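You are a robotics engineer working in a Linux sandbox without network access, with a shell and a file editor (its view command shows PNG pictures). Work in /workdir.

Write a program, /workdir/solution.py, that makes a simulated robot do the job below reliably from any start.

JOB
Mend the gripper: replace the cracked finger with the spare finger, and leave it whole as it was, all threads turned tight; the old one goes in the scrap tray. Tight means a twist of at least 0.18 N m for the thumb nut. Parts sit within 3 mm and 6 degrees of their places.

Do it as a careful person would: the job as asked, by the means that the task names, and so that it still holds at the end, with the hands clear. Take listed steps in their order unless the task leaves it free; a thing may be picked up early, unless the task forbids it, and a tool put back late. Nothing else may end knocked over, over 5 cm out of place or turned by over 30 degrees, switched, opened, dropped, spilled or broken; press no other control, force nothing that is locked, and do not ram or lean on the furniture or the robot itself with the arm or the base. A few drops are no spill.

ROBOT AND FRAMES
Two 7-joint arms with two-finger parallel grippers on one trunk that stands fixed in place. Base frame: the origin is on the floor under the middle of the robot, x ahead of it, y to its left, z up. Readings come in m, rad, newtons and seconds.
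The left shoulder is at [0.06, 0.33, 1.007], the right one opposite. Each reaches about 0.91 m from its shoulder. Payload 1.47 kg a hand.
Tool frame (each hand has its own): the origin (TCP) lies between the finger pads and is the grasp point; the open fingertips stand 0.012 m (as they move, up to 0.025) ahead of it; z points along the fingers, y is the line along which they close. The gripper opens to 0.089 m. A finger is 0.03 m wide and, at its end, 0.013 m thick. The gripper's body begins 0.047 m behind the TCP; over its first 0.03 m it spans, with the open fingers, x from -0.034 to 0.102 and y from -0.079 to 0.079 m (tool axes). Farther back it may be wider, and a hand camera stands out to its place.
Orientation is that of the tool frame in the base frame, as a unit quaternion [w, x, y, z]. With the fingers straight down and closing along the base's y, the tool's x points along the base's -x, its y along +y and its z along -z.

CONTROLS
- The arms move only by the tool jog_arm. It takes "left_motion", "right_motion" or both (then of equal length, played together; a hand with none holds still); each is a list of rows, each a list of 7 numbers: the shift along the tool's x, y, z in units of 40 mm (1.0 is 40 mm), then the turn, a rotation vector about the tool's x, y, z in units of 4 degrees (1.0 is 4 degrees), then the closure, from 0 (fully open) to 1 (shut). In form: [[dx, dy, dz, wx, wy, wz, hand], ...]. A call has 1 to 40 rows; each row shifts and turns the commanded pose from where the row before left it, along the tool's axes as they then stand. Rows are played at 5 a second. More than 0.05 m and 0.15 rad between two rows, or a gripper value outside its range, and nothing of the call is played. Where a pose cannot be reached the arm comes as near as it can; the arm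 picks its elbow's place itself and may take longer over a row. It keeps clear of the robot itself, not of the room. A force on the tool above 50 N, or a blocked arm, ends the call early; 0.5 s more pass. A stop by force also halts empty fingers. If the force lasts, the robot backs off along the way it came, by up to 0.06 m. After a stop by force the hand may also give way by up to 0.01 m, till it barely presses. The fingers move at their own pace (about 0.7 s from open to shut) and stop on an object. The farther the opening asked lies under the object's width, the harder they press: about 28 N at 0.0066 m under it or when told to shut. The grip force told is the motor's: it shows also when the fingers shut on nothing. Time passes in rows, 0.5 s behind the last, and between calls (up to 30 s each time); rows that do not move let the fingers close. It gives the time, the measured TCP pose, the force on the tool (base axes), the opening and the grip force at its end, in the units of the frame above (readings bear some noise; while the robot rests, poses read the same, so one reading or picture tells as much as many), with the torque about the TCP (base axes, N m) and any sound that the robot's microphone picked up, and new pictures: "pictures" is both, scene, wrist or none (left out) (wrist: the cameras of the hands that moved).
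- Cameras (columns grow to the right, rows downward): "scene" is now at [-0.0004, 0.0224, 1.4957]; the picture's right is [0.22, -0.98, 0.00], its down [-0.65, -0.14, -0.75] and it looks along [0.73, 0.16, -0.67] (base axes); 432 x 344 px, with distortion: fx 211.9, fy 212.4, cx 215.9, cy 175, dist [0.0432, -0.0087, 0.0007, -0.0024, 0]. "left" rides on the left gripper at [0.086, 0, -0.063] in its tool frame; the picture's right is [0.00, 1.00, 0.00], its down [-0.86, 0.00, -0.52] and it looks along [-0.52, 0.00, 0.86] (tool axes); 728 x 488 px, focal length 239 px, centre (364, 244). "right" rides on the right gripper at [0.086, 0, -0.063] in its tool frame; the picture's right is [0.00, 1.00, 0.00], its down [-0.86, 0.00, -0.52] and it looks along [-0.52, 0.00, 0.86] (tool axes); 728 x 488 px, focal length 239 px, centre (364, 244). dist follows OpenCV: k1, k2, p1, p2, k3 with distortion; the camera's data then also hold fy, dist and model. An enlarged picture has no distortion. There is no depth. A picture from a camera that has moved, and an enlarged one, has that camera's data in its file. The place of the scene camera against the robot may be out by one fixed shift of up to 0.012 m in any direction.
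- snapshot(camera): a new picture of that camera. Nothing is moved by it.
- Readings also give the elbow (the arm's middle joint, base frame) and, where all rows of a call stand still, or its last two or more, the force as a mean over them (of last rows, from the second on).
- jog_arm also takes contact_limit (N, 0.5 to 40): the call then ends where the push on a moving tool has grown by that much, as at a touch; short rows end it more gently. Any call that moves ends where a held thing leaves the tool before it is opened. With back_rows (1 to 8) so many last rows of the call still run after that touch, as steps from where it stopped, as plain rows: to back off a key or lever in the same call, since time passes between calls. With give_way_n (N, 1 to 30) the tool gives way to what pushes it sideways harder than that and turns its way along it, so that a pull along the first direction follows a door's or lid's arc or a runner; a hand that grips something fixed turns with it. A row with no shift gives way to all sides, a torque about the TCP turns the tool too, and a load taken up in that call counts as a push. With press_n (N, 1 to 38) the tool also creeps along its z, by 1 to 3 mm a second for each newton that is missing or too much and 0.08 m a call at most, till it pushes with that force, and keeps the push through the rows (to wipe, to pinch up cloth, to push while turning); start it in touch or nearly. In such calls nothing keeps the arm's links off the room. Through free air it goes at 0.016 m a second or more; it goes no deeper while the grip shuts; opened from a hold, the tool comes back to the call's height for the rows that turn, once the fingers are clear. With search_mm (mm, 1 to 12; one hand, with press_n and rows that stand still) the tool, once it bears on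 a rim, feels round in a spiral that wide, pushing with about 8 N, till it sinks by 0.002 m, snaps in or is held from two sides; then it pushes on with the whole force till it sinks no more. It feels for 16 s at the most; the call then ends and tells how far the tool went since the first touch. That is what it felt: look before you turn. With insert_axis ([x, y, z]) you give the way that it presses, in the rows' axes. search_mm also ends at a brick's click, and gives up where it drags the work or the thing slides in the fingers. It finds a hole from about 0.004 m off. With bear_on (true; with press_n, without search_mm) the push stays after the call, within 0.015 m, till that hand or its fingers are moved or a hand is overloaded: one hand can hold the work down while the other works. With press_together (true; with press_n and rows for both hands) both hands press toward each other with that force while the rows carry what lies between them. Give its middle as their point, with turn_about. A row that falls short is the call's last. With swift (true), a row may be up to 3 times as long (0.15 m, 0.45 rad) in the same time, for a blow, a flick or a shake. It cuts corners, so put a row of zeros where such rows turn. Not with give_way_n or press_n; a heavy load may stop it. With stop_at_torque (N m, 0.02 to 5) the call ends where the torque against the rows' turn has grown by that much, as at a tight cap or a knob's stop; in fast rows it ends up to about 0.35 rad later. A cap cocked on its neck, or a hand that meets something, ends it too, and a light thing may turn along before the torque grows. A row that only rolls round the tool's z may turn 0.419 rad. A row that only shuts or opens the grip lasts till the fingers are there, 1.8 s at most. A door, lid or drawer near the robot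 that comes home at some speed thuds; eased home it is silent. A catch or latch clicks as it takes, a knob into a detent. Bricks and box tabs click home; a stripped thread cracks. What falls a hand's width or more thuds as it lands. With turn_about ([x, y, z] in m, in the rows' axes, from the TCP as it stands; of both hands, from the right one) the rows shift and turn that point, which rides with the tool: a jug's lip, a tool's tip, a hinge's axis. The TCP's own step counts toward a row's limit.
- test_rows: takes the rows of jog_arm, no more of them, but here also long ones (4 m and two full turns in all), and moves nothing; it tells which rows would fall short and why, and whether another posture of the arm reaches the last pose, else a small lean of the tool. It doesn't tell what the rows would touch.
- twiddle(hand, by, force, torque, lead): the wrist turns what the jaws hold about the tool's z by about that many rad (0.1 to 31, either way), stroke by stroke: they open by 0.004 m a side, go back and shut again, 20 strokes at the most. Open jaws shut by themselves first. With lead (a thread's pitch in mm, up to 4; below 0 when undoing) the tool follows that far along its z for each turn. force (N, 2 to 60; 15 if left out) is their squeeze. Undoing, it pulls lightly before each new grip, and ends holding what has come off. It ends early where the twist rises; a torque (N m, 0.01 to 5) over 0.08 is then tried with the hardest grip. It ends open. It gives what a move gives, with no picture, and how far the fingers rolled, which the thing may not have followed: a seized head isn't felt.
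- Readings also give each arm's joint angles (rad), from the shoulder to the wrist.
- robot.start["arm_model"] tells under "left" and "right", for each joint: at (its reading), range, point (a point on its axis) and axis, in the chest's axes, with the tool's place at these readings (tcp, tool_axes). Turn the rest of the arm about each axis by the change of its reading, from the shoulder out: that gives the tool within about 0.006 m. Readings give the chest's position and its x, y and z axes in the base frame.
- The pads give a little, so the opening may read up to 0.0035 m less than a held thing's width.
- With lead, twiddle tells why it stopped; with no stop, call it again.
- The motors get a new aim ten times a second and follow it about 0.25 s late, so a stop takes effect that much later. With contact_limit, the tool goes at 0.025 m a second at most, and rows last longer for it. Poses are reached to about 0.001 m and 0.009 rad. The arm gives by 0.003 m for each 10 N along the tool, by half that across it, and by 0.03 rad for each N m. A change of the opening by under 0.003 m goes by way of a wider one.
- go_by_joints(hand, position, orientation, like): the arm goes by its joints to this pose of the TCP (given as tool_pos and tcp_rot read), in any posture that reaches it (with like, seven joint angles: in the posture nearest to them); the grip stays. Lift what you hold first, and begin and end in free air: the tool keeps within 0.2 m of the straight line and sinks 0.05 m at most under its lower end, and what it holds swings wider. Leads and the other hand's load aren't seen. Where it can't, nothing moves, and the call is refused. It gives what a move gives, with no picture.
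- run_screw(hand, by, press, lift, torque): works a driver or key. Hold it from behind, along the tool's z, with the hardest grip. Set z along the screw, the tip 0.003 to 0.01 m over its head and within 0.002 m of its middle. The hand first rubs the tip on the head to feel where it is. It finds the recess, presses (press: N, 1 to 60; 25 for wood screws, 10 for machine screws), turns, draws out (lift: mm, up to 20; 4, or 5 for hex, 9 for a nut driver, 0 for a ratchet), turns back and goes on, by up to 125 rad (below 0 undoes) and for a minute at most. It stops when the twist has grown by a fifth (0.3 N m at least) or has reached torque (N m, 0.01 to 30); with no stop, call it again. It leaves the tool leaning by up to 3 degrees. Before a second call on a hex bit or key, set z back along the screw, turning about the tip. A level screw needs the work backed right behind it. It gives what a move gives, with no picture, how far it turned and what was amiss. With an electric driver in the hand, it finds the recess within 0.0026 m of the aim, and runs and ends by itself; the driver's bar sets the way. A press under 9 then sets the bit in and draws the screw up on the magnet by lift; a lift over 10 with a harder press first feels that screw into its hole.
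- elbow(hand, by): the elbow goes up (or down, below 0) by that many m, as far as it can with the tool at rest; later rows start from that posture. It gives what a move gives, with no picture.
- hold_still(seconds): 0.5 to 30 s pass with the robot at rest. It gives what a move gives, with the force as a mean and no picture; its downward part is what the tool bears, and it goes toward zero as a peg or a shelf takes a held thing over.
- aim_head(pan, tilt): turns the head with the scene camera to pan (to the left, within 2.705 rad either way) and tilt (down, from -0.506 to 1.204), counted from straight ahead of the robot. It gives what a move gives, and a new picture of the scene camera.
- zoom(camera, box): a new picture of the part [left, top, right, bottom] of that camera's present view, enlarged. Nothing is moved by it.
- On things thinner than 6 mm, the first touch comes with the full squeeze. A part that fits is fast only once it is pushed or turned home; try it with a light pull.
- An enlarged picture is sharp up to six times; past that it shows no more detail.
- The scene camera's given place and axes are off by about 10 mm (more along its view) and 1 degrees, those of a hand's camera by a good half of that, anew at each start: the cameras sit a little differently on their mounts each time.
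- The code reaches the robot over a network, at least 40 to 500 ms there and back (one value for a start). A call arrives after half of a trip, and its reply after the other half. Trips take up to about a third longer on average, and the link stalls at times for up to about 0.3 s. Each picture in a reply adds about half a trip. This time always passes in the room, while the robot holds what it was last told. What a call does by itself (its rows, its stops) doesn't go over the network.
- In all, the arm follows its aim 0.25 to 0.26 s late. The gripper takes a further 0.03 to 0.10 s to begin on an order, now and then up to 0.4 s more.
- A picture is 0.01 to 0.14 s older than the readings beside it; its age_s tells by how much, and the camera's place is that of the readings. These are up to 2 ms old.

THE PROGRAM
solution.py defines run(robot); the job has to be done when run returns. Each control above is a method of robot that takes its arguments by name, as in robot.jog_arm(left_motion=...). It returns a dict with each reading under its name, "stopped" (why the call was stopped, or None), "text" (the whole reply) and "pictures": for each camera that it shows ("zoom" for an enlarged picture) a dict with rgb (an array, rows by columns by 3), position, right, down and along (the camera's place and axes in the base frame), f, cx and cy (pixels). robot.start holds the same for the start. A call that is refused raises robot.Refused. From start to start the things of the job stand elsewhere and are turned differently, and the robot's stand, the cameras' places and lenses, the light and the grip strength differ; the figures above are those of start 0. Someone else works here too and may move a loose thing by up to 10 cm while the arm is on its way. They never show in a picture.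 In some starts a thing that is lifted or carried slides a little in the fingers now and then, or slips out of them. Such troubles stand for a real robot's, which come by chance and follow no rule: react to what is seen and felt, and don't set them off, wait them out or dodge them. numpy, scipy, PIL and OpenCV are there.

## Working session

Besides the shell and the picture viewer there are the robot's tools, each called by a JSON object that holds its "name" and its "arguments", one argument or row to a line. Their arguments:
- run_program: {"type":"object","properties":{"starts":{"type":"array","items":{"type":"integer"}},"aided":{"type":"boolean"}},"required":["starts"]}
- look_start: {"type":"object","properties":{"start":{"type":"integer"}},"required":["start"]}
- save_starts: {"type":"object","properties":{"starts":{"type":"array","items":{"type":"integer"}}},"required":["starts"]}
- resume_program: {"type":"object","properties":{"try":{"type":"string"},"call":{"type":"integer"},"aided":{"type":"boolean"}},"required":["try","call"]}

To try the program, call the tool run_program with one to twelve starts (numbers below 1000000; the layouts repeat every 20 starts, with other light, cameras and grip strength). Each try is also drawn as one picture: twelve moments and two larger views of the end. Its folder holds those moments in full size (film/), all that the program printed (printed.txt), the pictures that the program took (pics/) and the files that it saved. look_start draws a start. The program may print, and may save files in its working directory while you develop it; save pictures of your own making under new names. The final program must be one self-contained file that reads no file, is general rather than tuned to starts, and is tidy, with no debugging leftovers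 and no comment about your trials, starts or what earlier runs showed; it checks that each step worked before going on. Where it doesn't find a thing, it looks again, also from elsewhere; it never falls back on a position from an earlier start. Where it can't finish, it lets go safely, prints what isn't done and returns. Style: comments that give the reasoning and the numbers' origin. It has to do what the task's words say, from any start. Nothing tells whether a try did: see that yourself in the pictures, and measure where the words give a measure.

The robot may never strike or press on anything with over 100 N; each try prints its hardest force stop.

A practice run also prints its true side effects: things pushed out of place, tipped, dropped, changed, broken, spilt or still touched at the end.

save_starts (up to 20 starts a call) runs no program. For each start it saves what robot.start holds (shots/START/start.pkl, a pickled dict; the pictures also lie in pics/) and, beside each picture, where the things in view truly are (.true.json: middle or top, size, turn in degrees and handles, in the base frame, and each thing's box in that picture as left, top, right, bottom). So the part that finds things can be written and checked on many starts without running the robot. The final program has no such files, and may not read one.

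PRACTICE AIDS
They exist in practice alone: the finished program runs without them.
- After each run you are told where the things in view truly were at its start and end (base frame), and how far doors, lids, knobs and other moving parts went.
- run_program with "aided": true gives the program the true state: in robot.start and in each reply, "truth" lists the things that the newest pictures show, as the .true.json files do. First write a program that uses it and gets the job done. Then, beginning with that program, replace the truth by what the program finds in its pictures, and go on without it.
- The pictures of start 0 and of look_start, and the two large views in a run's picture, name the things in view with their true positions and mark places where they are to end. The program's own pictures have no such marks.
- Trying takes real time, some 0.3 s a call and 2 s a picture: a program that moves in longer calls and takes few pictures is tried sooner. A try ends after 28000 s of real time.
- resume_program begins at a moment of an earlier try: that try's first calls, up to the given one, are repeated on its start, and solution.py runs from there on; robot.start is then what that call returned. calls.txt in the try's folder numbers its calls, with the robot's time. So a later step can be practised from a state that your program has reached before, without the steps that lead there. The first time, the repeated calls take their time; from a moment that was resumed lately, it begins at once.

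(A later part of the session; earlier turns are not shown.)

```bash
cd /workdir && cat build.sh && wc -l src/* && cat src/70_job.py
```

```text
#!/bin/sh
cd /workdir; cat src/*.py > core.py
if [ "$1" = final ]; then cp core.py solution.py; else cat core.py devtail.py > solution.py; fi
python3 -c "import solution" && wc -l core.py
  109 src/10_geometry.py
  250 src/20_shapes.py
  171 src/30_edges.py
   88 src/35_search.py
  182 src/40_arm.py
   57 src/50_terrain.py
  312 src/60_bench.py
  441 src/70_job.py
 1610 total


# ---------------------------------------------------------------- the job

# Where a part may be taken. ASIDE is met anywhere below the fixture, BENCH only upright and in the open.
ASIDE, BENCH, TRAY, STUD = "aside", "on the bench", "in the scrap tray", "on the stud"
DETOUR = 3.0  # the cost of setting a part down on the way, to grip it anew or with the other hand
TIGHT = 0.28  # N m: half as much again as the 0.18 asked for
LOOSEN = 0.5  # N m: well over what a tight thumb nut holds
BOUT = 15     # rad: after so much turning, under half the thread, the nut is measured and the hand centred anew


def held_as(part, tool):
    """The part's pose in the tool frame, once the pads have squared it up."""
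    hold = tool.inverse() @ part.pose
    closing = hold.R[1]  # in the part's axes; a ring's spin cannot be seen, so it is counted from the hand
    hold = hold.nudged((0, 0, 0, 0, 0, part.round * np.arctan2(closing[0], -closing[1])))
    face = hold.R[:, np.abs(hold.R[1]).argmax()]
    pinch = Pose((0, 0, tip_reach(0.02) - 0.005))
    return pinch @ Pose(np.zeros(3), rot(swing(face, (0, np.sign(face[1]), 0)))) @ pinch.inverse() @ hold


def righted(part, hold):
    """How a part held like this is best set down: a cost, and its pose over a point of the bench.

    If the hand cannot lean far enough to bring it upright, it is let go as near to that as may be.
    It then tips onto its next face, and the next grip takes it further.
    """
    turn, options = swing(-UP, hold.R[:, 2]), []
    most = FREE_SLANT if unit(turn)[1] > 0.7 else MAX_SLANT  # it cannot lean far to its camera's side
    for slant in np.minimum(np.linalg.norm(turn), np.linspace(most, FREE_SLANT, 4)):
        pose = part.lying(rot(swing(hold.R.T @ rot(slant * unit(turn)) @ -UP, UP)))
        drop = max(0.0, 0.001 - (pose @ hold.inverse())(hand_body(0.03))[:, 2].min())
        options.append((6 * pose.tilt + 120 * drop, pose.shifted(drop * UP)))
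    return min(options, key=lambda option: option[0])


class Job(Bench):
    """The steps of the repair."""

    # -- planning

    def pinches(self, arm, part):
        """Where the part may be pinched: (cost, a level frame there with y along the closing line, the width)."""
        axis = part.pose.R[:, 2 if part.round else 0]
        flat = abs(part.pose.R[2, 2]) > 0.8
        if part.round and flat:
            yaws = arm.bearing(part.pose.p) + np.arange(-2, 2.1, 0.4)
        else:
            yaws = np.arctan2(axis[1], axis[0]) + np.array([0, np.pi])
        for (rank, (point, width)), yaw in itertools.product(enumerate(part.grips), yaws):
            yield 0.6 * rank, level(part.pose(point), yaw), width if part.round or flat else part.height

    def grasps(self, arm, part):
        """Ways to grip the part: (cost, (arm, tool pose, the part's width))."""
        body = part.pose(part.body)
        for cost, pinch, width in self.pinches(arm, part):
            underside = body[np.linalg.norm(body - pinch.p, axis=1) < 0.02, 2].min()
            for lean, aside in itertools.product((0, 0.2, -0.2, 0.4, -0.4), (0, 0.005, -0.005, 0.01, -0.01)):
                # The fingertips pass the pinch point by 0.01 or till their corner is 0.002 over the part's
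                # underside; by less if something low lies beside it.
                tips = pinch @ downward(np.zeros(3), 0, lean) @ Pose((aside, 0, 0))
                deepest = min(0.01, (tips.p[2] - 0.015 * abs(np.sin(lean)) - underside - 0.002) / np.cos(lean))
                for depth in np.arange(deepest, 0.005 * abs(np.sin(part.pose.tilt)) - 0.002, -0.003):
                    tool = tips @ Pose((0, 0, depth - tip_reach(width)))
                    total = cost + 3 * abs(lean) + 40 * abs(aside) + 100 * max(deepest - depth, 0.004 - depth)
                    total += arm.strain(tool.shifted(0.025 * UP)) + 0.3 * min(1.0, sum(arm.pose.apart(tool)))
                    if part.round and self.on_stud(part.pose):
                        total += abs(wrap(tool.yaw - self.stud.yaw))
                    yield total, (arm, tool, width)

    def places(self, part, hold, goal):
        """Poses in which the part may be set down, with their costs; in the tray, on its floor and near its middle."""
        if goal == STUD:
            # Held far from its hole, a finger would pivot between the pads instead of sliding on.
            if abs(hold.inverse()((0, 0, 0.02))[0]) < 0.045:
                for turn in (0, 0.4, -0.4, np.pi) if part.round else (0,):
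                    yield min(abs(turn), 0.5), self.seat(part).nudged((0, 0, 0, 0, 0, turn))
        elif goal == TRAY:
            turns = np.add.outer((0, np.pi), (0, 0.25, -0.25, 0.5, -0.5)).ravel()
            for x, y, turn in itertools.product((0, 0.012, -0.012), (0, 0.012, -0.012, 0.024, -0.024), turns):
                middle = self.tray.pose.nudged((x, y, 0.004, 0, 0, turn))
                yield 10 * np.hypot(x, y) + 0.3 * abs(np.sin(turn)), middle @ part.lying(np.eye(3))
        else:
            # Near by, back from the bench's edge, on the stud's side, and handy for the arm that takes the part on.
            taker = self.nearest_arm(self.tray.pose.p if part is self.old else self.stud.p)
            _, attitude = righted(part, hold)
            turns = np.arange(-2, 2.1, 0.4) if part.round else np.arange(-np.pi, np.pi, np.pi / 8)
            for x, y in itertools.product(np.arange(-0.1, 0.061, 0.02), np.arange(-0.3, 0.301, 0.02)):
                point = self.fixture.pose((x, y, 0))
                way = np.linalg.norm((point - part.pose(part.middle))[:2])
                cost = 3 * way + 4 * max(0.0, -0.05 - x) + (y * self.side < 0)
                for turn in turns:
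                    yaw = taker.bearing(point) + turn
                    onward = taker.strain(downward(point + 0.06 * UP, yaw - turn * part.round))
                    yield cost + onward, level(point, yaw) @ attitude

    def plan_place(self, arm, part, hold, goal, terrain):
        """The best tool pose for setting the part down, and its cost; None if there is none."""
        hand = hand_body(round(part.grips[0][1] + 0.014, 3))  # as it opens to let go
        if goal == STUD:  # there the fingertips are meant to come close
            hand = hand[hand[:, 2] < 0.015]
        to_tool = hold.inverse()

        def extra_cost(place):
            tool = place @ to_tool
            cost = arm.strain(tool.shifted(0.025 * UP))
            if goal in (STUD, TRAY):
                cost += tool.slant if tool.slant < FREE_SLANT else np.inf
            if goal != STUD and cost < np.inf:
                cost += terrain.crowding(place(part.body), (0.004, 0.008, 0.014) if goal == TRAY else (0.02, 0.03, 0.045))
            return cost + terrain.crowding(tool(hand)) if cost < np.inf else cost

        place, cost = cheapest(self.places(part, hold, goal), extra_cost)
        return place and place @ to_tool, cost

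    def plan_grasp(self, part, goal):
        """The grip that best serves to take the part to its goal: arm, tool pose, width and opening; or None."""
        terrain = self.terrain(but=part)

        def room(tool, width):
            """The fingers' opening, wide if there is room for that, and what it costs."""
            options = [(0.0, width + 0.016), (0.5, width + 0.007)]  # at the least, 0.0035 of play on each side
            return cheapest(options, lambda opening: terrain.crowding(tool(hand_body(round(opening, 3)))))

        def extra_cost(grasp):
            arm, tool, width = grasp
            cost, hold = room(tool, width)[1], held_as(part, tool)
            if cost < np.inf and part.pose.tilt > FREE_SLANT:
                cost += righted(part, hold)[0]
            elif cost < np.inf and goal in (STUD, TRAY):
                cost += min(DETOUR, self.plan_place(arm, part, hold, goal, terrain)[1])
            return cost

        arms = [self.nearest_arm(self.stud.p)] if part.round and self.on_stud(part.pose) else self.arms
        grasp, _ = cheapest([option for arm in arms for option in self.grasps(arm, part)], extra_cost)
        return grasp and (*grasp, room(*grasp[1:])[0])

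    def drags(self, part, terrain):
        """Ways to drag the part under the shut fingertips: (cost, (arm, tool pose, shift))."""
        body = part.pose(part.body)
        for (point, _), shift in itertools.product(part.grips, 0.03 * spokes(8) @ self.stud.R.T):
            point = part.pose(point)
            point[2] = body[np.linalg.norm(body - point, axis=1) < 0.015, 2].max()
            cost = sum(np.mean(terrain.depths(body + far * shift, margin) > 0.005) * weight
                       for far, margin, weight in ((0.3, 0, 10), (1, 0, 10), (1, 0.02, 2), (1, 0.04, 2)))
            offsets = ((0, 0), (0.009, 0), (-0.009, 0), (0.017, 0), (-0.017, 0), (0, 0.008), (0, -0.008))
            for arm, turn, (x, y) in itertools.product(self.arms, range(4), offsets):
                tool = downward(point, self.stud.yaw + turn * np.pi / 2) @ Pose((x, y, -tip_reach(0)))
                yield cost + arm.strain(tool) + 40 * np.hypot(x, y), (arm, tool, shift)

    # -- picking and placing

    def pick(self, part, goal):
        """Grips the part and lifts it clear. Returns the arm that holds it, or None."""
        grasp = self.plan_grasp(part, goal)
        if grasp is None:
            self.drag_out(part)
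            return None
        arm, tool, width, opening = grasp
        grip, tilt = level(part.pose.p, part.pose.yaw).inverse() @ tool, part.pose.tilt
        if not arm.calibrated:
            self.overlook(arm, tool.p)
        self.go(arm, tool.shifted(0.015 * UP), opening)
        if self.on_stud(part.pose):
            self.align(arm)
        self.find(part, arm)
        tool = level(part.pose.p, part.pose.yaw) @ grip
        if not arm.is_over(tool, 0.005, 0.12) or abs(part.pose.tilt - tilt) > 0.15:  # it has been moved: plan anew
            return None

        start = arm.pose
        if not arm.lower(tool):
            if arm.pose.p[2] - tool.p[2] > 0.004:  # it came down on something
                arm.missed.append(tool)
                arm.move(arm.raised(start.p[2] - arm.pose.p[2]))
                return None
            arm.move(arm.raised(0.0015))
            tool = arm.pose
        if arm.grip(part, held_as(part, tool), width):
            if self.lift(arm):
                return arm
            arm.feel(tool)
        arm.missed.append(tool)
        arm.set_fingers(opening)
        self.clear(arm)
        return None

    def drag_out(self, part):
        """Draws a part that has fallen too close to something toward the open, with a light press."""
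        terrain = self.terrain(but=part)
        drag, _ = cheapest(self.drags(part, terrain), lambda drag: terrain.crowding(
            np.vstack([drag[1](hand_body(0)) + far * drag[2] for far in (0, 0.5, 1)])))
        if drag is None:
            raise Trouble(f"the {part.name} lies where no hand can get at it")
        arm, tool, shift = drag
        self.go(arm, tool.shifted(0.015 * UP), 0.002)
        self.align(arm)
        arm.lower(tool.shifted(-0.005 * UP))
        pressed = arm.raised(-0.002)  # 7 N, by the arm's give
        arm.move(pressed, pressed.shifted(shift), step=0.002, contact_limit=2 * TOUCH)
        part.pose = part.pose.shifted(arm.pose.p - pressed.p)
        self.withdraw(arm, part)
        self.review(arm)

    def lift(self, arm):
        """Draws the held part off its stud, or out from under the fixture's fingers. Tells whether it came."""
        part, terrain = arm.part, self.terrain(but=arm.part)
        body = part.pose(part.body)
        if self.on_stud(part.pose):  # over a shorter way the arm's own give would hide a nut that is still caught
            above = arm.raised(max(0.011, self.stud.p[2] + STUD_TOP + 0.004 - body[:, 2].min()))
            return arm.feel(above) and above.p[2] - arm.pose.p[2] < 0.006
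        if terrain.depth(body, 0.004) > 0.035:
            both = np.vstack([body, arm.pose(hand_body(round(arm.opening, 3)))]) + 0.003 * UP
            shifts = [(far, self.stud.R @ way * far) for far in (0.01, 0.02, 0.03, 0.045, 0.07) for way in spokes(8)]
            shift, _ = cheapest(shifts, lambda shift: terrain.crowding(both + shift, (0.006,)))
            if shift is not None:
                arm.feel(arm.raised(0.003), arm.raised(0.003).shifted(shift))
        return arm.feel(arm.raised(0.008))

    def place(self, arm, goal):
        """Sets the held part down, lets go of it, and looks how it lies."""
        part = arm.part
        if not (self.deliver(arm, goal) or goal in (STUD, TRAY) and self.deliver(arm, BENCH)):
            arm.missed.append(arm.pose)  # this grip serves for no place: the part goes straight down
            arm.feel(arm.raised(self.stud.p[2] - (arm.pose @ arm.hold)(part.body)[:, 2].min()))
        part.pose = arm.pose @ arm.hold
        arm.set_fingers(arm.opening + 0.014)
        self.clear(arm)
        if self.on_stud(part.pose):
            self.align(arm)
        self.find(part, arm)
        if goal == TRAY:
            self.spot(arm, self.tray, self.tray.pose.p, 0.12)

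    def deliver(self, arm, goal):
        """Carries the held part to its goal and lowers it there. Tells whether this grip allowed that."""
        part = arm.part
        for attempt in range(14):
            seen, exact = self.inspect(arm), goal in (STUD, TRAY)
            tool, cost = self.plan_place(arm, part, arm.hold, goal, (self.terrain if exact else self.parking)(but=part))
            if tool is None or (exact and cost >= DETOUR) or (goal == STUD and not seen):
                break
            # Every move lands anew within about 1 mm, and the chamfers take up about as much.
            if attempt and arm.is_over(tool, *((0.0025, 0.03) if goal == STUD else (0.01, 0.15))):
                if self.set_down(arm, tool, goal):
                    return True
                if goal != STUD:
                    arm.missed.append(tool)
                self.lift(arm)
                continue
            self.go(arm, tool)
            if goal == STUD:
                self.align(arm)
            elif goal == TRAY and attempt < 3:
                self.find(self.tray, arm)
            else:
                self.review(arm)
        return False

    def set_down(self, arm, tool, goal):
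        """Lowers the held part to this tool pose. Tells whether it got there."""
        height = (tool @ arm.hold).p[2]

        def gap():
            if goal == STUD:
                self.align(arm)
                self.inspect(arm)
            return (arm.pose @ arm.hold).p[2] - height

        arm.lower(tool.shifted(-0.002 * (goal == STUD) * UP))
        left = gap()
        if goal == STUD and arm.part is self.nut:
            return self.threaded(arm.pose @ arm.hold)
        if goal == STUD and arm.part is self.spare and 0.004 < left < 0.012:  # on the dowel, which leaves less play
            arm.wiggle_down()
            left = gap()
        return left < 0.004

    def lies(self, part, goal):
        """Whether the part, as last seen, is at its goal."""
        body = part.pose(part.body)
        if goal == ASIDE:
            return body[:, 2].min() - self.stud.p[2] < 0.02
        if goal == BENCH:
            return part.pose.tilt < 0.1 and self.parking(but=part).crowding(body, (0.01,)) == 0
        if goal == TRAY:
            return np.all(np.abs(self.tray.pose.inverse()(body)) < (0.074, 0.054, 0.028))  # inside and under its rim
        if part is self.nut:
            return self.threaded(part.pose)
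        # Until it is clamped, a finger tips forward by 5 degrees and its hole stands 0.003 high.
        # It is square to within 3 degrees once the dowel is in it.
        offset = self.seat(part).inverse() @ part.pose
        return (self.on_stud(part.pose) and offset.p[2] < 0.0045 and offset.tilt < 0.14
                and (part.round or abs(offset.yaw) < 0.06))

    def bring(self, part, goal):
        """Takes the part to its goal, fetching it anew as often as it is moved or slips."""
        for _ in range(16):
            if self.lies(part, goal):
                return
            try:
                arm = self.unscrew() if part is self.nut and self.threaded(part.pose) else self.pick(part, goal)
                if arm:
                    self.place(arm, goal)
            except Slipped as slip:
                print(f"Searching, as {slip}.")
                self.recover(part, slip.arm)
        raise Trouble(f"the {part.name} could not be put {goal}")

    def recover(self, part, arm):
        """Looks for a part that has slipped out, first under the place where it was last held."""
        part.pose = arm.pose @ arm.hold
        if self.on_stud(part.pose):
            part.pose = self.seat(part)
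        self.withdraw(arm, part)

    def withdraw(self, arm, part):
        """Takes the shut, empty hand up and looks for the part."""
        arm.set_fingers(0.005)  # till they have opened, every move would be stopped for a lost load
        self.clear(arm)
        arm.set_fingers(0.06)
        self.find(part, arm)

    # -- the thread

    def threaded(self, pose):
        """Whether the thread holds a nut at this pose, centred and upright.

        The stud reaches only 0.002 into it, so a nut that rests on its chamfer, 0.002 aside, would topple.
        """
        offset = self.seat(self.nut).inverse() @ pose
        return np.hypot(*offset.p[:2]) < 0.0012 and -2 * THREAD < offset.p[2] < 0.003 and offset.tilt < 0.06

    def nut_rise(self, arm):
        """Brings the hand over the nut and measures how far that stands over its tight place.

        If it is not on the thread, it is looked for and None is returned.
        """
        self.go(arm, downward(self.nut.pose((0, 0, 0.045)), self.stud.yaw), 0.042)
        guess = self.stud.shifted((NUT_SEAT + THREAD / 2) * UP)
        for _ in range(3):
            self.align(arm)
            pose = self.measure(arm, self.nut, [(guess, guess, (0.0004, 0.0004, 0.007, 0.02, 0.02, 0))])
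            if pose:
                rise = pose((0, 0, self.nut.height))[2] - self.nut.height - self.stud.p[2] - NUT_SEAT
                self.nut.pose = self.stud.shifted((NUT_SEAT + rise) * UP)
                return rise
            arm.move(arm.raised(0.01))
        self.find(self.nut, arm)
        return None

    def straddle_nut(self, arm):
        """Lowers the fingers over the nut's whole height, so that it cannot work out of them."""
        tool = downward(self.nut.pose((0, 0, tip_reach(0.026))), self.stud.yaw)
        arm.lower(tool)
        return held_as(self.nut, tool)

    def unscrew(self):
        """Undoes the nut, measuring its height every few turns. Returns the arm that holds it free, or None."""
        arm = self.nearest_arm(self.stud.p)
        for _ in range(10):
            rise = self.nut_rise(arm)
            if rise is None:
                return None
            left, hold = THREAD - rise, self.straddle_nut(arm)
            if left > 0.0005:
                arm.twiddle(-min(BOUT, 2 * np.pi * left / PITCH), LOOSEN)
                if arm.opening > 0.03:  # else it has come off and is still held
                    continue
            # The thread's last turn only lets go of a nut that is drawn up while it is turned.
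            if arm.grip(self.nut, hold, 0.026):
                for turn in (-0.7, -0.7, -0.7, 0):
                    if self.lift(arm):
                        return arm
                    arm.move(arm.pose.nudged((0, 0, -0.0008, 0, 0, turn)))
            arm.set_fingers(0.042)
        raise Trouble("the thumb nut does not come undone")

    def tighten(self):
        """Runs the nut down until it stands at its tight height and has twice in a row borne the twist."""
        arm, borne = self.nearest_arm(self.stud.p), 0
        for _ in range(12):
            self.bring(self.nut, STUD)
            rise = self.nut_rise(arm)
            if rise is None:
                continue
            if borne >= 2 and rise < 0.0006:
                return
            self.straddle_nut(arm)
            stopped = arm.twiddle(min(BOUT, 2 * np.pi * (max(0.0, rise) / PITCH + 1)), TIGHT)  # a turn to spare
            borne = borne + 1 if "rose to the torque" in stopped else 0
        raise Trouble("the thumb nut could not be turned tight")

    # -- all of it

    def survey(self):
        for arm in self.arms:
            arm.calibrate()
        self.find_fixture()
        for thing in (self.tray, self.spare):
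            self.find(thing, next(arm for arm in self.arms if not arm.resting))

    def fit_spare(self):
        """Nut and collar, if they fell under the old finger, are fetched out before the new one covers them."""
        self.bring(self.nut, BENCH)
        self.bring(self.collar, BENCH)
        self.bring(self.spare, STUD)

    def steps(self):
        return [("find the gripper, the scrap tray and the spare finger", self.survey),
                ("take the thumb nut off", lambda: self.bring(self.nut, ASIDE)),
                ("take the collar off", lambda: self.bring(self.collar, ASIDE)),
                ("put the cracked finger in the scrap tray", lambda: self.bring(self.old, TRAY)),
                ("fit the spare finger", self.fit_spare),
                ("put the collar on", lambda: self.bring(self.collar, STUD)),
                ("put the thumb nut on", lambda: self.bring(self.nut, STUD)),
                ("turn the thumb nut tight", self.tighten)]

    def stand_back(self):
        """Sets down what a hand still holds and takes both hands clear."""
        for arm in self.arms:
            for step in ([lambda: self.place(arm, BENCH)] if arm.part else []) + [lambda: self.rest(arm)]:
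                try:
                    step()
                except (Trouble, Slipped, self.robot.Refused) as why:
                    print(f"The {arm.side} hand could not stand back as planned: {why}")


def run(robot):
    job = Job(robot)
    steps = job.steps()
    for _ in range(2):  # after a setback the hands stand back and the step is begun once more
        try:
            while steps:
                steps[0][1]()
                steps.pop(0)
        except (Trouble, robot.Refused) as why:
            print(f"Stopped, as {why}.")
        job.stand_back()
    print(f"Not done: {'; '.join(name for name, _ in steps)}." if steps else "The gripper is mended.")
```

```bash
cd /workdir && ls runs/037_start2040 runs/037_start2040/film | head -60; cat p.sh; grep -n "tray" runs/037_start2040/log.txt | cut -c1-200 | head -20; echo; grep -n "tray" runs/037_start2042/log.txt | cut -c1-200| head -20; echo; grep -n "tray" runs/037_start2059/log.txt | cut -c1-200| head
```

```text
runs/037_start2040:
calls.txt
film
film.png
fit001.jpg
fit001.pkl
fit002.jpg
fit002.pkl
fit003.jpg
fit003.pkl
fit004.jpg
fit004.pkl
fit010.jpg
fit010.pkl
fit013.jpg
fit013.pkl
fit016.jpg
fit016.pkl
fit017.jpg
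fit017.pkl
fit023.jpg
fit023.pkl
fit024.jpg
fit024.pkl
fit030.jpg
fit030.pkl
fit031.jpg
fit031.pkl
fit037.jpg
fit037.pkl
fit038.jpg
fit038.pkl
fit048.jpg
fit048.pkl
fit050.jpg
fit050.pkl
fit051.jpg
fit051.pkl
fit051b.jpg
fit051b.pkl
fit055.jpg
fit055.pkl
fit057.jpg
fit057.pkl
fit058.jpg
fit058.pkl
fit062.jpg
fit062.pkl
fit064.jpg
fit064.pkl
fit065.jpg
fit065.pkl
fit066.jpg
fit066.pkl
fit070.jpg
fit070.pkl
fit072.jpg
fit072.pkl
fit073.jpg
fit073.pkl
p () 
{ 
    awk -v a=$2 -v b=$3 '{n=substr($0,2,3)+0} n>=a&&n<=b' runs/$1/log.txt | cut -c1-${4:-175} | sed 's/^\(.....\).......\]/\1/; s/= measure //; s/  */ /g';
    echo
}
8:[ 10   18.1] > find scrap tray left
9:[ 11   18.1] = spot_tray   0.25 s0.65 [  4.6 276.2   0. ] y-0.3 t0.0
87:[ 70  285.2] > bring cracked finger in the scrap tray
88:[ 70  285.2] > pick cracked finger in the scrap tray
89:[ 70  285.2] = plan_grasp cracked finger in the scrap tray left [-28.2  -0.3  75.1] y0.0 t180.0 open 0.036
97:[ 76  301.9] > place left in the scrap tray
98:[ 76  301.9] > deliver left in the scrap tray
102:[ 78  306.9] > find scrap tray left
103:[ 79  306.9] = spot_tray   0.25 s0.46 s0.46 [  5.6 275.9   0.3] y-0.3 t0.0
111:[ 85  315.8] = spot_tray   0.12 s0.43 s0.42 [  5.6 275.9   0.3] y-0.3 t0.0

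8:[ 10   15.7] > find scrap tray left
9:[ 11   15.7] = spot_tray   0.25 s0.58 [  5.  276.8   0. ] y-0.1 t0.0
87:[ 93  285.5] > bring cracked finger in the scrap tray
88:[ 93  285.5] > pick cracked finger in the scrap tray
89:[ 93  285.5] = plan_grasp cracked finger in the scrap tray left [-27.8   0.5  74.9] y0.0 t180.0 open 0.036
100:[102  311.4] > place left in the scrap tray
101:[102  311.4] > deliver left in the scrap tray
105:[104  316.0] > find scrap tray left
106:[105  316.0] = spot_tray   0.25 s0.46 s0.46 [  6.1 277.1  -0.1] y-0.1 t0.0
114:[111  323.8] = spot_tray   0.12 s0.43 s0.32 [  1.6 283.1   0. ] y-0.1 t0.0

8:[ 10   15.9] > find scrap tray left
9:[ 11   15.9] = spot_tray   0.25 s0.60 [  4.3 276.7   0. ] y-0.3 t0.0
102:[ 87  289.4] > bring cracked finger in the scrap tray
103:[ 87  289.4] > pick cracked finger in the scrap tray
104:[ 87  289.4] = plan_grasp cracked finger in the scrap tray left [-29.3  -1.   76.1] y-0.0 t180.0 open 0.036
115:[ 96  312.1] > place left in the scrap tray
116:[ 96  312.1] > deliver left in the scrap tray
120:[ 98  316.7] > find scrap tray left
121:[ 99  316.7] = spot_tray   0.25 s0.50 s0.49 [  4.1 275.8   1.2] y-0.3 t0.0
129:[105  324.8] = spot_tray   0.12 s0.44 s0.36 [  4.1 275.8   1.2] y-0.3 t0.0
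```

```bash
cd /workdir && cat src/40_arm.py src/50_terrain.py src/60_bench.py
```

```text
# ---------------------------------------------------------------- an arm

ROW_SHIFT, ROW_TURN = 0.04, np.radians(4)  # the units of a row of jog_arm
TOUCH = 6.0          # a push that counts as a touch: well over the noise of the force reading
MAX_HEADING = 2.35   # see Arm.heading; the last joint ends at 3.05 and the elbow gives way before that
FREE_SLANT = 0.5     # the hand can lean this far to any side,
MAX_SLANT = 1.05     # and this far with its fingers away from the shoulder; then its palm is near the bench


class Arm:
    """One arm with its gripper and its camera."""

    def __init__(self, robot, side):
        self.robot, self.side = robot, side
        self.sign = 1 if side == "left" else -1
        self.shoulder = np.array([0.06, self.sign * 0.33, 1.007])
        self.read(robot.start)
        self.wide = View(robot.start["pictures"][side])  # kept for the lens's data
        soft = cv2.blur(self.wide.rgb, (8, 8)) + 1  # most of the room is grey, so its tint is the camera's cast
        self.tint = np.median(soft / soft.mean(axis=2, keepdims=True), axis=(0, 1))
        self.mount = self.pose.inverse() @ self.wide.camera
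        self.calibrated = False
        self.closure = 1 - min(1.0, self.opening / WIDEST)
        self.part = None  # what the hand holds,
        self.hold = None  # and that part's pose in the tool frame
        self.resting = False
        self.missed = []  # tool poses that did not work out

    def read(self, reply):
        w, x, y, z = reply[self.side + "_tcp_rot"]
        self.pose = Pose(reply[self.side + "_tool_pos"], Rotation.from_quat([x, y, z, w]).as_matrix())
        self.opening = reply[self.side + "_width"]
        self.wrist = self.sign * reply[self.side + "_joint angles"][6]
        return reply

    def bearing(self, point):
        x, y, _ = point - self.shoulder
        return np.arctan2(y, x)

    def heading(self, pose):
        """Where the camera's side points, counted from straight away from the shoulder.

        With the tool pointing down this is nearly the angle of the last joint.
        """
        return wrap(pose.yaw - self.bearing(pose.p))

    def slack(self, pose):
        """How much farther the arm could stretch at this pose; below 0 it is out of reach.

        From the arm's model: the wrist lies 0.247 behind the TCP and 0.076 off the tool's axis,
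        at most 0.649 from the shoulder. Close under the shoulder the arm is in its own way.
        """
        x, y, z = pose.inverse()(self.shoulder)
        stretch = np.hypot(np.hypot(x, y) - 0.076, z + 0.247)
        return min(0.649 - stretch, stretch - 0.15)

    def strain(self, pose):
        """A cost that keeps planned poses off the arm's limits and off what has failed; infinite beyond the limits.

        Two misses near a pose make it dearer than a detour by way of the bench.
        """
        slack, heading = self.slack(pose), abs(self.heading(pose))
        outward = abs(wrap(np.arctan2(pose.R[1, 2], pose.R[0, 2]) - self.bearing(pose.p))) < 0.9
        if slack < 0.002 or heading > MAX_HEADING or (pose.slant > FREE_SLANT + 0.01 and not outward):
            return np.inf
        misses = sum(distance < 0.05 and angle < 0.3 for distance, angle in map(pose.apart, self.missed))
        return 40 * max(0.0, 0.02 - slack) + 0.05 * heading ** 2 + 1.6 * misses

    def way_to(self, goal):
        """Poses along the straight line to goal, rolling the way that keeps the last joint in its range."""
        start = self.pose
        heading = self.wrist + wrap(self.heading(start) - self.wrist)
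        roll = self.heading(goal) - heading + wrap(self.bearing(goal.p) - self.bearing(start.p))
        rest = turn_between(rot(roll * UP) @ start.R, goal.R)
        count = 1 + int(max(start.apart(goal)[0] / 0.02, abs(roll) / 0.12, np.linalg.norm(rest) / 0.08))
        return [Pose(start.p + share * (goal.p - start.p), rot(share * roll * UP) @ start.R @ rot(share * rest))
                for share in np.linspace(0, 1, count + 1)]

    def move(self, *goals, step=0.025, **limits):
        """Goes through these poses, step far in each row. Tells whether nothing stopped it.

        A row may turn by 0.15 at most, and a call has 40 rows at most.
        """
        rows, now = [], self.pose
        for goal in goals:
            distance, angle = now.apart(goal)
            count = 1 + int(max(distance / step, angle / 0.14))
            shift, turn = (goal.p - now.p) / count, turn_between(now.R, goal.R) / count
            rows += [[*(now.R @ rot(k * turn)).T @ shift / ROW_SHIFT, *turn / ROW_TURN, self.closure] for k in range(count)]
            now = goal
        self.resting = False
        return all(self.play(rows[first:first + 40], **limits) for first in range(0, len(rows), 40))

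    def play(self, rows, **limits):
        rows = np.array(rows, float).tolist()
        reply = self.read(self.robot.jog_arm(**{self.side + "_motion": rows}, pictures="none", **limits))
        if self.part and reply["stopped"]:
            self.read(self.robot.hold_still(seconds=0.5))  # empty fingers need a moment to shut
        if self.part and self.opening < 0.007:  # less than any side of any part
            raise Slipped(self)
        return not reply["stopped"]

    def unwind(self, goal):
        """Takes the posture with the elbow straight up: over many moves the joints drift toward their ends."""
        x, y, z, w = Rotation.from_matrix(goal.R).as_quat().tolist()
        self.read(self.robot.go_by_joints(hand=self.side, position=goal.p.tolist(), orientation=[w, x, y, z],
                                          like=[-0.2, -0.5, 0.0, 2.3, 0.0, 1.4, 0.0]))

    def feel(self, *goals):
        """Goes slowly and ends at a touch. At 2 mm a row the late stop adds less than 10 N."""
        return self.move(*goals, step=0.002, contact_limit=TOUCH)

    def lower(self, goal):
        """Feels its way over the goal and down to it."""
        return self.feel(Pose([*goal.p[:2], self.pose.p[2]], goal.R), goal)

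    def wiggle_down(self):
        """Feels round for the hole with the held part and pushes it home."""
        self.play([[0] * 6 + [self.closure]] * 3, press_n=12, search_mm=2, insert_axis=(-self.pose.R[2]).tolist())

    def is_over(self, goal, distance, angle):
        return np.linalg.norm((goal.p - self.pose.p)[:2]) < distance and self.pose.apart(goal)[1] < angle

    def raised(self, by):
        return self.pose.shifted(by * UP)

    def set_fingers(self, opening):
        """Opens the fingers, or with 0 shuts them with their full force."""
        self.part = None
        self.closure = 1 - opening / WIDEST
        self.play([[0] * 6 + [self.closure]] * 2)

    def grip(self, part, hold, width):
        """Shuts the fingers. Tells whether they stopped on something as wide as the part; the pads give a little."""
        self.set_fingers(0)
        if abs(self.opening - width + 0.001) < 0.004:  # the reading may be 0.0035 under the width
            self.part, self.hold = part, hold
        return self.part is not None

    def twiddle(self, by, torque):
        """Turns what lies between the fingers along its thread; above 0 tightens. Returns why it stopped."""
        lead = float(np.copysign(1000 * PITCH, by))
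        reply = self.read(self.robot.twiddle(hand=self.side, by=float(by), lead=lead, torque=torque))
        self.closure = 1 - min(1.0, self.opening / WIDEST)
        return reply["stopped"] or ""

    def look(self, points=None, blockers=()):
        """A picture from the hand's camera: all of it, or enlarged on these points."""
        self.wide.camera = self.pose @ self.mount
        if points is None:
            picture = self.robot.snapshot(camera=self.side)["pictures"][self.side]
        else:
            picture = self.robot.zoom(camera=self.side, box=self.wide.frame(points))["pictures"]["zoom"]
        view = View(picture, self.wide.camera, [(self.pose, [PALM, *finger_boxes(self.opening)]), *blockers])
        view.rgb /= self.tint
        return view

    def calibrate(self):
        """The camera sits off its given place; the open fingers in its picture tell by how much.

        Its mount is good to about 0.006 and 0.01 rad; the first, coarse search covers five times that shift.
        """
        if self.calibrated:
            return
        if self.opening < WIDEST - 0.001:
            self.set_fingers(WIDEST)
        outline, given = pad_outline(), self.mount
        for shift, turn in ((0.03, 0), (0.005, 0.012)):
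            view = self.look(self.pose(padded(outline[:, 0], shift)))
            view.blockers = []
            fingers, share = fit_outline(view, outline, self.pose, [shift] * 3 + [turn] * 3)
            self.mount = fingers.inverse() @ view.camera
        self.calibrated = share > SURE_FIT
        if not self.calibrated:
            self.mount = given


def padded(points, by):
    """The points, each shifted this far both ways along each axis."""
    return (points[:, None] + by * np.vstack([np.eye(3), -np.eye(3)])).reshape(-1, 3)


# ---------------------------------------------------------------- what is in the way

class Terrain:
    """The heights of all that stands on the bench: a map in the fixture's frame, with cells of 1 mm.

    The bench and the loose parts are put 0.003 low: by so much a part's measured height may be out.
    """

    MIDDLE = np.array([400, 700])

    def __init__(self, frame, things):
        self.to_frame = frame.inverse()
        x, y = ((np.arange(2 * half) - half) / 1000 for half in self.MIDDLE)
        # The leaflet stands behind the fixture, 0.15 or more from the studs, and leans back.
        self.heights = np.outer(np.clip((x - 0.15) / 0.3, 0, 0.3), np.abs(y) < 0.25).astype(np.float32) - 0.003
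        solids = [self.to_frame(thing.pose(list(itertools.product(*corners.T)))) - 0.003 * bool(thing.grips) * UP
                  for thing in things for corners in thing.boxes]
        for corners in sorted(solids, key=lambda corners: corners[:, 2].max()):
            cv2.fillConvexPoly(self.heights, cv2.convexHull(self.cells(corners)[:, ::-1].copy()), corners[:, 2].max())
        self.widened = {}

    def cells(self, local):
        return np.clip(np.round(1000 * local[:, :2]) + self.MIDDLE, 0, 2 * self.MIDDLE - 1).astype(np.int32)

    def depths(self, points, margin):
        """How far each point must rise to be above all that lies within margin of it sideways."""
        if margin not in self.widened:
            size = 2 * round(1000 * margin) + 1
            self.widened[margin] = cv2.dilate(self.heights, np.ones((size, size)))
        local = self.to_frame(points)
        return self.widened[margin][tuple(self.cells(local).T)] - local[:, 2]

    def depth(self, points, margin):
        return float(self.depths(points, margin).max())

    def crowding(self, points, margins=(0.001, 0.004, 0.01)):
        """A cost for how close the points come to anything; infinite within the least margin, the arm's own error."""
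        costs = [cost for margin, cost in zip(margins, (np.inf, 0.8, 0.25)) if self.depth(points, margin) > 0.0003]
        return max(costs, default=0.0)


def cheapest(options, extra_cost):
    """The best of these (cost, option) pairs and its cost, with the dearer extra_cost reckoned only as needed.

    All costs are weighted to one scale: 0.25 is a blemish, 1 a real drawback (passing 0.003 from
    something, leaning by 0.3, gripping 0.01 too shallow), and infinity rules an option out.
    """
    best, best_cost = None, np.inf
    for cost, option in sorted(options, key=lambda pair: pair[0]):
        if cost >= best_cost:
            break
        cost += extra_cost(option)
        if cost < best_cost:
            best, best_cost = option, cost
    return best, best_cost


# ---------------------------------------------------------------- looking round the bench

BENCH_HEIGHT = 0.74  # usual for a bench, and only a guess to search by: the fixture gives the true one


class Bench:
    """Knows where the things lie, looks for them, and moves the hands among them."""

    def __init__(self, robot):
        self.robot = robot
        self.arms = [Arm(robot, "left"), Arm(robot, "right")]
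        self.whole = fixture(sides=(-1, 1))  # as it is to be,
        self.fixture = self.whole            # and, once the side is known, without the loose parts
        self.tray = tray()
        self.nut = thumb_nut()
        self.collar = collar()
        self.old = finger("cracked finger", "beige")
        self.spare = finger("spare finger", "orange")
        self.side = None    # of the cracked finger: 1 is the fixture's left, -1 its right
        self.sightings = 1  # of the fixture, so far

    @property
    def stud(self):
        """The pose on the bench under the cracked finger's stud."""
        return self.fixture.pose @ Pose((0, self.side * STUD_Y, 0))

    def on_bench(self, point):
        return np.array([*point[:2], self.fixture.pose.p[2]])

    def things(self, but=None):
        for arm in self.arms:
            if arm.part:
                arm.part.pose = arm.pose @ arm.hold
        everything = (self.fixture, self.tray, self.nut, self.collar, self.old, self.spare)
        return [thing for thing in everything if thing.pose and thing is not but]

    def terrain(self, but=None):
        return Terrain(self.fixture.pose, self.things(but))

    def parking(self, but):
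        """The terrain for a part that is put aside: it must not lie where the new finger will cover it."""
        return Terrain(self.fixture.pose, [self.whole, *self.things(but)])

    def blockers(self, but=None):
        return [(thing.pose, thing.boxes) for thing in self.things(but)]

    def nearest_arm(self, point):
        return min(self.arms, key=lambda arm: np.linalg.norm(point - arm.shoulder))

    def seat(self, part):
        """The part's pose on the stud; for the nut, where it rests on the thread's first turn."""
        height = {self.nut: NUT_SEAT + THREAD, self.collar: COLLAR_SEAT}.get(part, FINGER_SEAT)
        return self.stud.shifted(height * UP)

    def on_stud(self, pose):
        return np.linalg.norm((pose.p - self.stud.p)[:2]) < 0.004 and pose.p[2] - self.stud.p[2] > 0.04

    # -- moving

    def rest(self, arm):
        """Takes a hand out of the way: high, and a little outside its shoulder."""
        if not arm.resting:
            goal = downward(arm.shoulder + (0.32, arm.sign * 0.06, 0.04), arm.sign * 0.2)
            if self.fixture.pose:
                self.fly(arm, goal)
            else:
                arm.move(*arm.way_to(goal)[1:])
            if arm.pose.apart(goal)[0] < 0.1:  # by its joints the arm needs free air
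                arm.unwind(goal)
            arm.resting = True

    def safe_heights(self, arm, way):
        """For these poses, the heights that keep hand and load 0.009 over all that is known within 0.012.

        That allows for the arm's lag and for a load that slides. Away from its start the hand also
        stays over the height of the tray: someone may have moved it.
        """
        terrain = self.terrain(but=arm.part)
        body = hand_body(round(arm.opening, 3))
        if arm.part:
            body = np.vstack([body, arm.hold(arm.part.body)])
        heights = []
        for pose in way:
            unseen = self.tray.height * min(1.0, pose.apart(way[0])[0] / 0.15 + (arm.part is None))
            rise = max(terrain.depth(pose(body), 0.012), self.fixture.pose.p[2] + unseen - pose(body)[:, 2].min())
            heights.append(pose.p[2] + rise + 0.009)
        heights = ndimage.maximum_filter1d(heights, 3)
        return np.minimum(np.maximum.accumulate(heights), np.maximum.accumulate(heights[::-1])[::-1])  # no dips

    def clear(self, arm):
        """Raises the hand out from among the things; at a second go if it is stopped for a load it has lost."""
        for _ in range(2):
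            rise = self.safe_heights(arm, [arm.pose])[0] - arm.pose.p[2]
            if rise < 0.004 or arm.move(arm.raised(rise)):
                return

    def fly(self, arm, goal):
        """Goes to goal, or as low over it as is safe. A load is kept low, so it has not far to fall.

        Tells whether the arm could reach that far.
        """
        way = arm.way_to(goal)
        way = [Pose([*pose.p[:2], height if arm.part else max(height, pose.p[2])], pose.R)
               for pose, height in zip(way, self.safe_heights(arm, way))]
        if not arm.move(*way, *[goal] * bool(goal.p[2] > way[-1].p[2])):
            arm.feel(arm.raised(0.02))
            raise Trouble(f"the {arm.side} arm was stopped on its way")
        return arm.is_over(goal, 0.012, 0.08)

    def go(self, arm, goal, opening=None):
        """Flies one hand to goal, with the other out of the way and, if asked, the fingers set."""
        for other in self.arms:
            if other is not arm:
                self.rest(other)
        if opening and abs(arm.opening - opening) > 0.003:
            self.clear(arm)
            arm.set_fingers(opening)
        if not self.fly(arm, goal):
            arm.missed.append(goal)
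            self.rest(arm)
            self.fly(arm, goal)

    def overlook(self, arm, point):
        """Brings the hand's camera about 0.24 over a point of the bench, leaning out if that is beyond the arm.

        From there it sees about 0.25 to each side, at 1 mm a pixel.
        """
        bearing, terrain = arm.bearing(point), self.terrain(but=arm.part)
        poses = [(back + lean, downward(level(self.on_bench(point), bearing)((-back, 0, 0.17)), bearing, 0.1 + lean))
                 for back in np.arange(0, 0.4, 0.04) for lean in (back, 2 * back)]
        pose, _ = cheapest(poses, lambda pose: arm.strain(pose) + terrain.crowding(pose(hand_body(WIDEST)), (0.02,)))
        if pose:
            self.go(arm, pose)
            if not arm.part:
                arm.calibrate()

    # -- measuring

    def measure(self, arm, thing, guesses):
        """Fits the thing in enlarged pictures and returns its pose, or None if it is not there.

        Each guess is a pose, the frame in which that may be shifted and turned, and by how much.
        The likeliest come first; a later one must fit clearly better.
        """
        blockers = self.blockers(None if thing is self.fixture else thing)
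        best, to_beat, pictured = None, GOOD_FIT, None
        for pose, frame, doubt in guesses:
            if pictured is None or pose.apart(pictured)[0] > 0.01:
                view, pictured = arm.look(padded(pose(thing.outline[:, 0]), max(doubt[:3]) + 0.004), blockers), pose
            fitted, share = fit_outline(view, carried(thing.edges(pose), frame.inverse()), frame, doubt)
            pose = fitted @ frame.inverse() @ pose
            if share > to_beat and (thing is self.fixture or self.plausible(view, thing, pose)):
                best, to_beat = pose, share + 0.07
                if share > SURE_FIT:
                    break
        return best

    def plausible(self, view, part, pose):
        """Whether a fitted part is above the bench, shows its colour, and is not its twin on the sound side."""
        twin = self.seat(part).nudged((0, -2 * self.side * STUD_Y, 0, 0, 0, 0))
        return (pose(part.body)[:, 2].min() > self.stud.p[2] - 0.005 and colour_fit(view, part.spots, pose) >= 0.5
                and np.linalg.norm(pose(part.middle) - twin(part.middle)) > 0.025)

    def guesses_near(self, part, pose):
        """The ways in which a part may lie within a few mm of this pose.

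        One camera sees depth poorly, so the doubt is kept small wherever the stud or the bench fixes the part.
        """
        swivel = 0.3 * abs(np.sin(pose.tilt)) if part.round else 0.09
        if self.on_stud(pose):  # there it can only sit higher, tip and swivel
            pose = level(pose.p, pose.yaw)
            yield pose, pose, (0.002, 0.002, 0.006, 0.06, 0.15, swivel)
            yield pose, pose, (0.002, 0.002, 0.012, 0.06, 0.25, 8 * swivel)
            return
        middle = pose(part.middle)
        frame, rise = level(middle, pose.yaw), self.terrain(but=part).depth(middle[None], 0)
        floor = middle + rise * UP if self.stud.p[2] - middle[2] < rise < 0.006 else self.on_bench(middle)
        lying = part.lying(part.settled(pose.R), floor)
        head = level(lying(part.grips[0][0]))
        for turn in (0, np.pi) if part.round and swivel > 0.1 else (0,):  # on its side the nut looks much alike either way
            turned = head @ level(np.zeros(3), turn) @ head.inverse() @ lying
            yield turned, frame, (0.007, 0.007, 0.0009, 0.008, 0.008, swivel)
        yield pose, frame, (0.008, 0.008, 0.012, 0.3, 0.25, swivel)  # it leans on something

    def guesses_round(self, arm, part, middle, reach):
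        """Guesses for a loose part: its last place, then any attitude on the bench.

        One that fell from higher than the tray may also lie on the fixture or, if it is long, lean on something.
        """
        searches = [(self.on_bench(middle), reach, 0)]
        if part.pose:
            yield from self.guesses_near(part, part.pose)
            if part.pose.p[2] - self.stud.p[2] > self.tray.height:
                searches.append((self.fixture.pose((0, 0, COLLAR_SEAT - 0.004)), 0.09, 0))
                pitches = () if part.round else (0.4, -0.4, 0.8, -0.8)
                searches += [(self.on_bench(part.pose(part.middle)), 0.1, pitch) for pitch in pitches]
        view = arm.look(blockers=self.blockers(part))
        for (centre, reach, pitch), tilt in itertools.product(searches, part.rests):
            for guess, score in itertools.islice(sweep(view, part, part.attitudes(tilt, pitch), centre, reach), 3):
                if score > FAIR_SCORE:
                    yield from self.guesses_near(part, guess)

    def inspect(self, arm):
        """Measures how the held part sits. Between the pads it can slide in x and z and pivot about y."""
        pivot = arm.pose @ Pose((0, 0, tip_reach(arm.opening) - 0.005))
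        pose = self.measure(arm, arm.part, [(arm.pose @ arm.hold, pivot, (far, 0.0006, far, 0.01, 50 * far, 0.01))
                                            for far in (0.005, 0.012)])
        if pose:
            arm.hold = arm.pose.inverse() @ pose
        return pose is not None

    def align(self, arm):
        """Corrects the hand's place by the fixture in its picture: the reading is only good to a mm."""
        seen = self.measure(arm, self.fixture, [(self.fixture.pose, self.fixture.pose, [0.003] * 3 + [0.008] * 3)])
        if seen:
            top = self.stud((0, 0, STUD_TOP))
            error = seen(self.fixture.pose.inverse()(top)) - top
            self.sightings += 1  # the fixture's place is the mean of all sightings
            self.fixture.pose = self.fixture.pose.shifted(error / self.sightings)
            arm.pose = arm.pose.shifted(error / self.sightings - error)

    # -- finding

    def find_fixture(self):
        """Finds the fixture from the head, then measures it with the nearer hand."""
        picture = self.robot.start["pictures"]["scene"]
        for pan in (None, 0.0, 0.7, -0.7):
            if pan is not None:
                for arm in self.arms:
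                    self.rest(arm)
                picture = self.robot.aim_head(pan=pan, tilt=0.8)["pictures"]["scene"]
            if self.spot_fixture(View(picture)) and self.measure_fixture():
                return
        raise Trouble("the gripper to be mended was not found")

    def spot_fixture(self, view):
        """The head's picture gives the fixture to about 0.04; its fingers face the robot."""
        bearing = np.arctan2(view.camera.R[1, 2], view.camera.R[0, 2])
        middle = level((0, 0, BENCH_HEIGHT), bearing)((0.65, 0, 0))  # 0.5 round this spans the arms' reach
        attitudes = [level(np.zeros(3), bearing + turn) for turn in np.radians(np.arange(-75, 76, 3))]
        rough, _ = next(sweep(view, self.fixture, attitudes, middle, 0.5, 0.003))
        box = view.frame(padded(rough(self.fixture.outline[:, 0]), 0.12))
        near = View(self.robot.zoom(camera="scene", box=box)["pictures"]["zoom"])
        pose, score = next(sweep(near, self.fixture, attitudes, rough.p, 0.08, 0.002))
        self.fixture.pose = pose if score > FAIR_SCORE else None
        return score > FAIR_SCORE

    def measure_fixture(self):
        """Measures the fixture from close by and sees which finger is the cracked one. Tells whether it was there."""
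        rough = self.fixture.pose
        arm = self.nearest_arm(rough.p)
        self.overlook(arm, rough((-0.02, 0, 0)))
        view = arm.look()
        attitudes = [level(np.zeros(3), rough.yaw + turn) for turn in np.radians(np.arange(-12, 13, 2))]
        guess, _ = next(sweep(view, self.fixture, attitudes, rough.p, 0.07))
        self.fixture.pose = guess
        pose = self.measure(arm, self.fixture, [(guess, guess, (0.005, 0.005, 0.008, 0.008, 0.008, 0.04))])
        self.whole.pose = pose and level(pose((0, 0, STUD_TOP)) - STUD_TOP * UP, pose.yaw)
        if pose is None:
            return False

        # The sound finger is orange like the spare; the cracked one has faded to beige.
        spots = [(colour, point) for colour, point in self.spare.spots if colour == "orange" and point[0] < -0.02]
        orange = {side: colour_fit(view, spots, pose @ Pose((0, side * STUD_Y, FINGER_SEAT))) for side in (-1, 1)}
        sound = max(orange, key=orange.get)
        if orange[sound] - orange[-sound] < 0.4:
            raise Trouble("it cannot be seen which finger is the cracked one")
        self.fixture, self.side = fixture(sides=(sound,)), -sound
        self.fixture.pose = self.whole.pose
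        self.old.pose, self.collar.pose = self.seat(self.old), self.seat(self.collar)
        self.nut.pose = self.stud.shifted(NUT_SEAT * UP)
        return True

    def spot(self, arm, thing, middle, reach):
        """Looks for a loose thing this far round a point, from where the hand is. Tells whether it was seen."""
        if thing is self.tray:
            pose = self.spot_tray(arm.look(blockers=self.blockers(thing)), middle, reach)
        else:
            pose = self.measure(arm, thing, self.guesses_round(arm, thing, middle, reach))
        thing.pose = pose or thing.pose
        return pose is not None

    def spot_tray(self, view, middle, reach):
        """For the tray the sweep's 2 or 3 mm will do. Half hidden, it is given the benefit of its last place."""
        attitudes = [level(np.zeros(3), yaw) for yaw in np.radians(np.arange(0, 180, 3))]
        pose, score = next(sweep(view, self.tray, attitudes, self.on_bench(middle), reach))
        if self.tray.pose:
            _, unmoved = next(sweep(view, self.tray, [Pose(np.zeros(3), self.tray.pose.R)], self.tray.pose.p, 0.003))
            if unmoved > 0.75 * score:
                pose = self.tray.pose
        return pose if score > FAIR_SCORE else None

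    def review(self, arm):
        """Looks again at the loose things near the hand: one may have been moved, by 0.1 at most, into its way."""
        for thing in self.things(but=self.fixture):
            if thing is not arm.part and not self.on_stud(thing.pose) and np.linalg.norm(thing.pose.p - arm.pose.p) < 0.2:
                self.spot(arm, thing, thing.pose.p, 0.12)

    def find(self, thing, arm):
        """Looks for a loose thing from where the hand is, from over its last place, then all over the bench."""
        places = [thing.pose.p] if thing.pose else []
        places += [self.fixture.pose((x, y, 0)) for x in (-0.02, -0.16, 0.12) for y in (0, -0.2, 0.2, -0.4, 0.4, -0.6, 0.6)]
        if self.spot(arm, thing, arm.pose.p, 0.25):
            return
        for place in places:
            looker = arm if arm.part else self.nearest_arm(place)
            self.overlook(looker, place)
            if self.spot(looker, thing, place, 0.25):
                return
        raise Trouble(f"the {thing.name} was not found")
```

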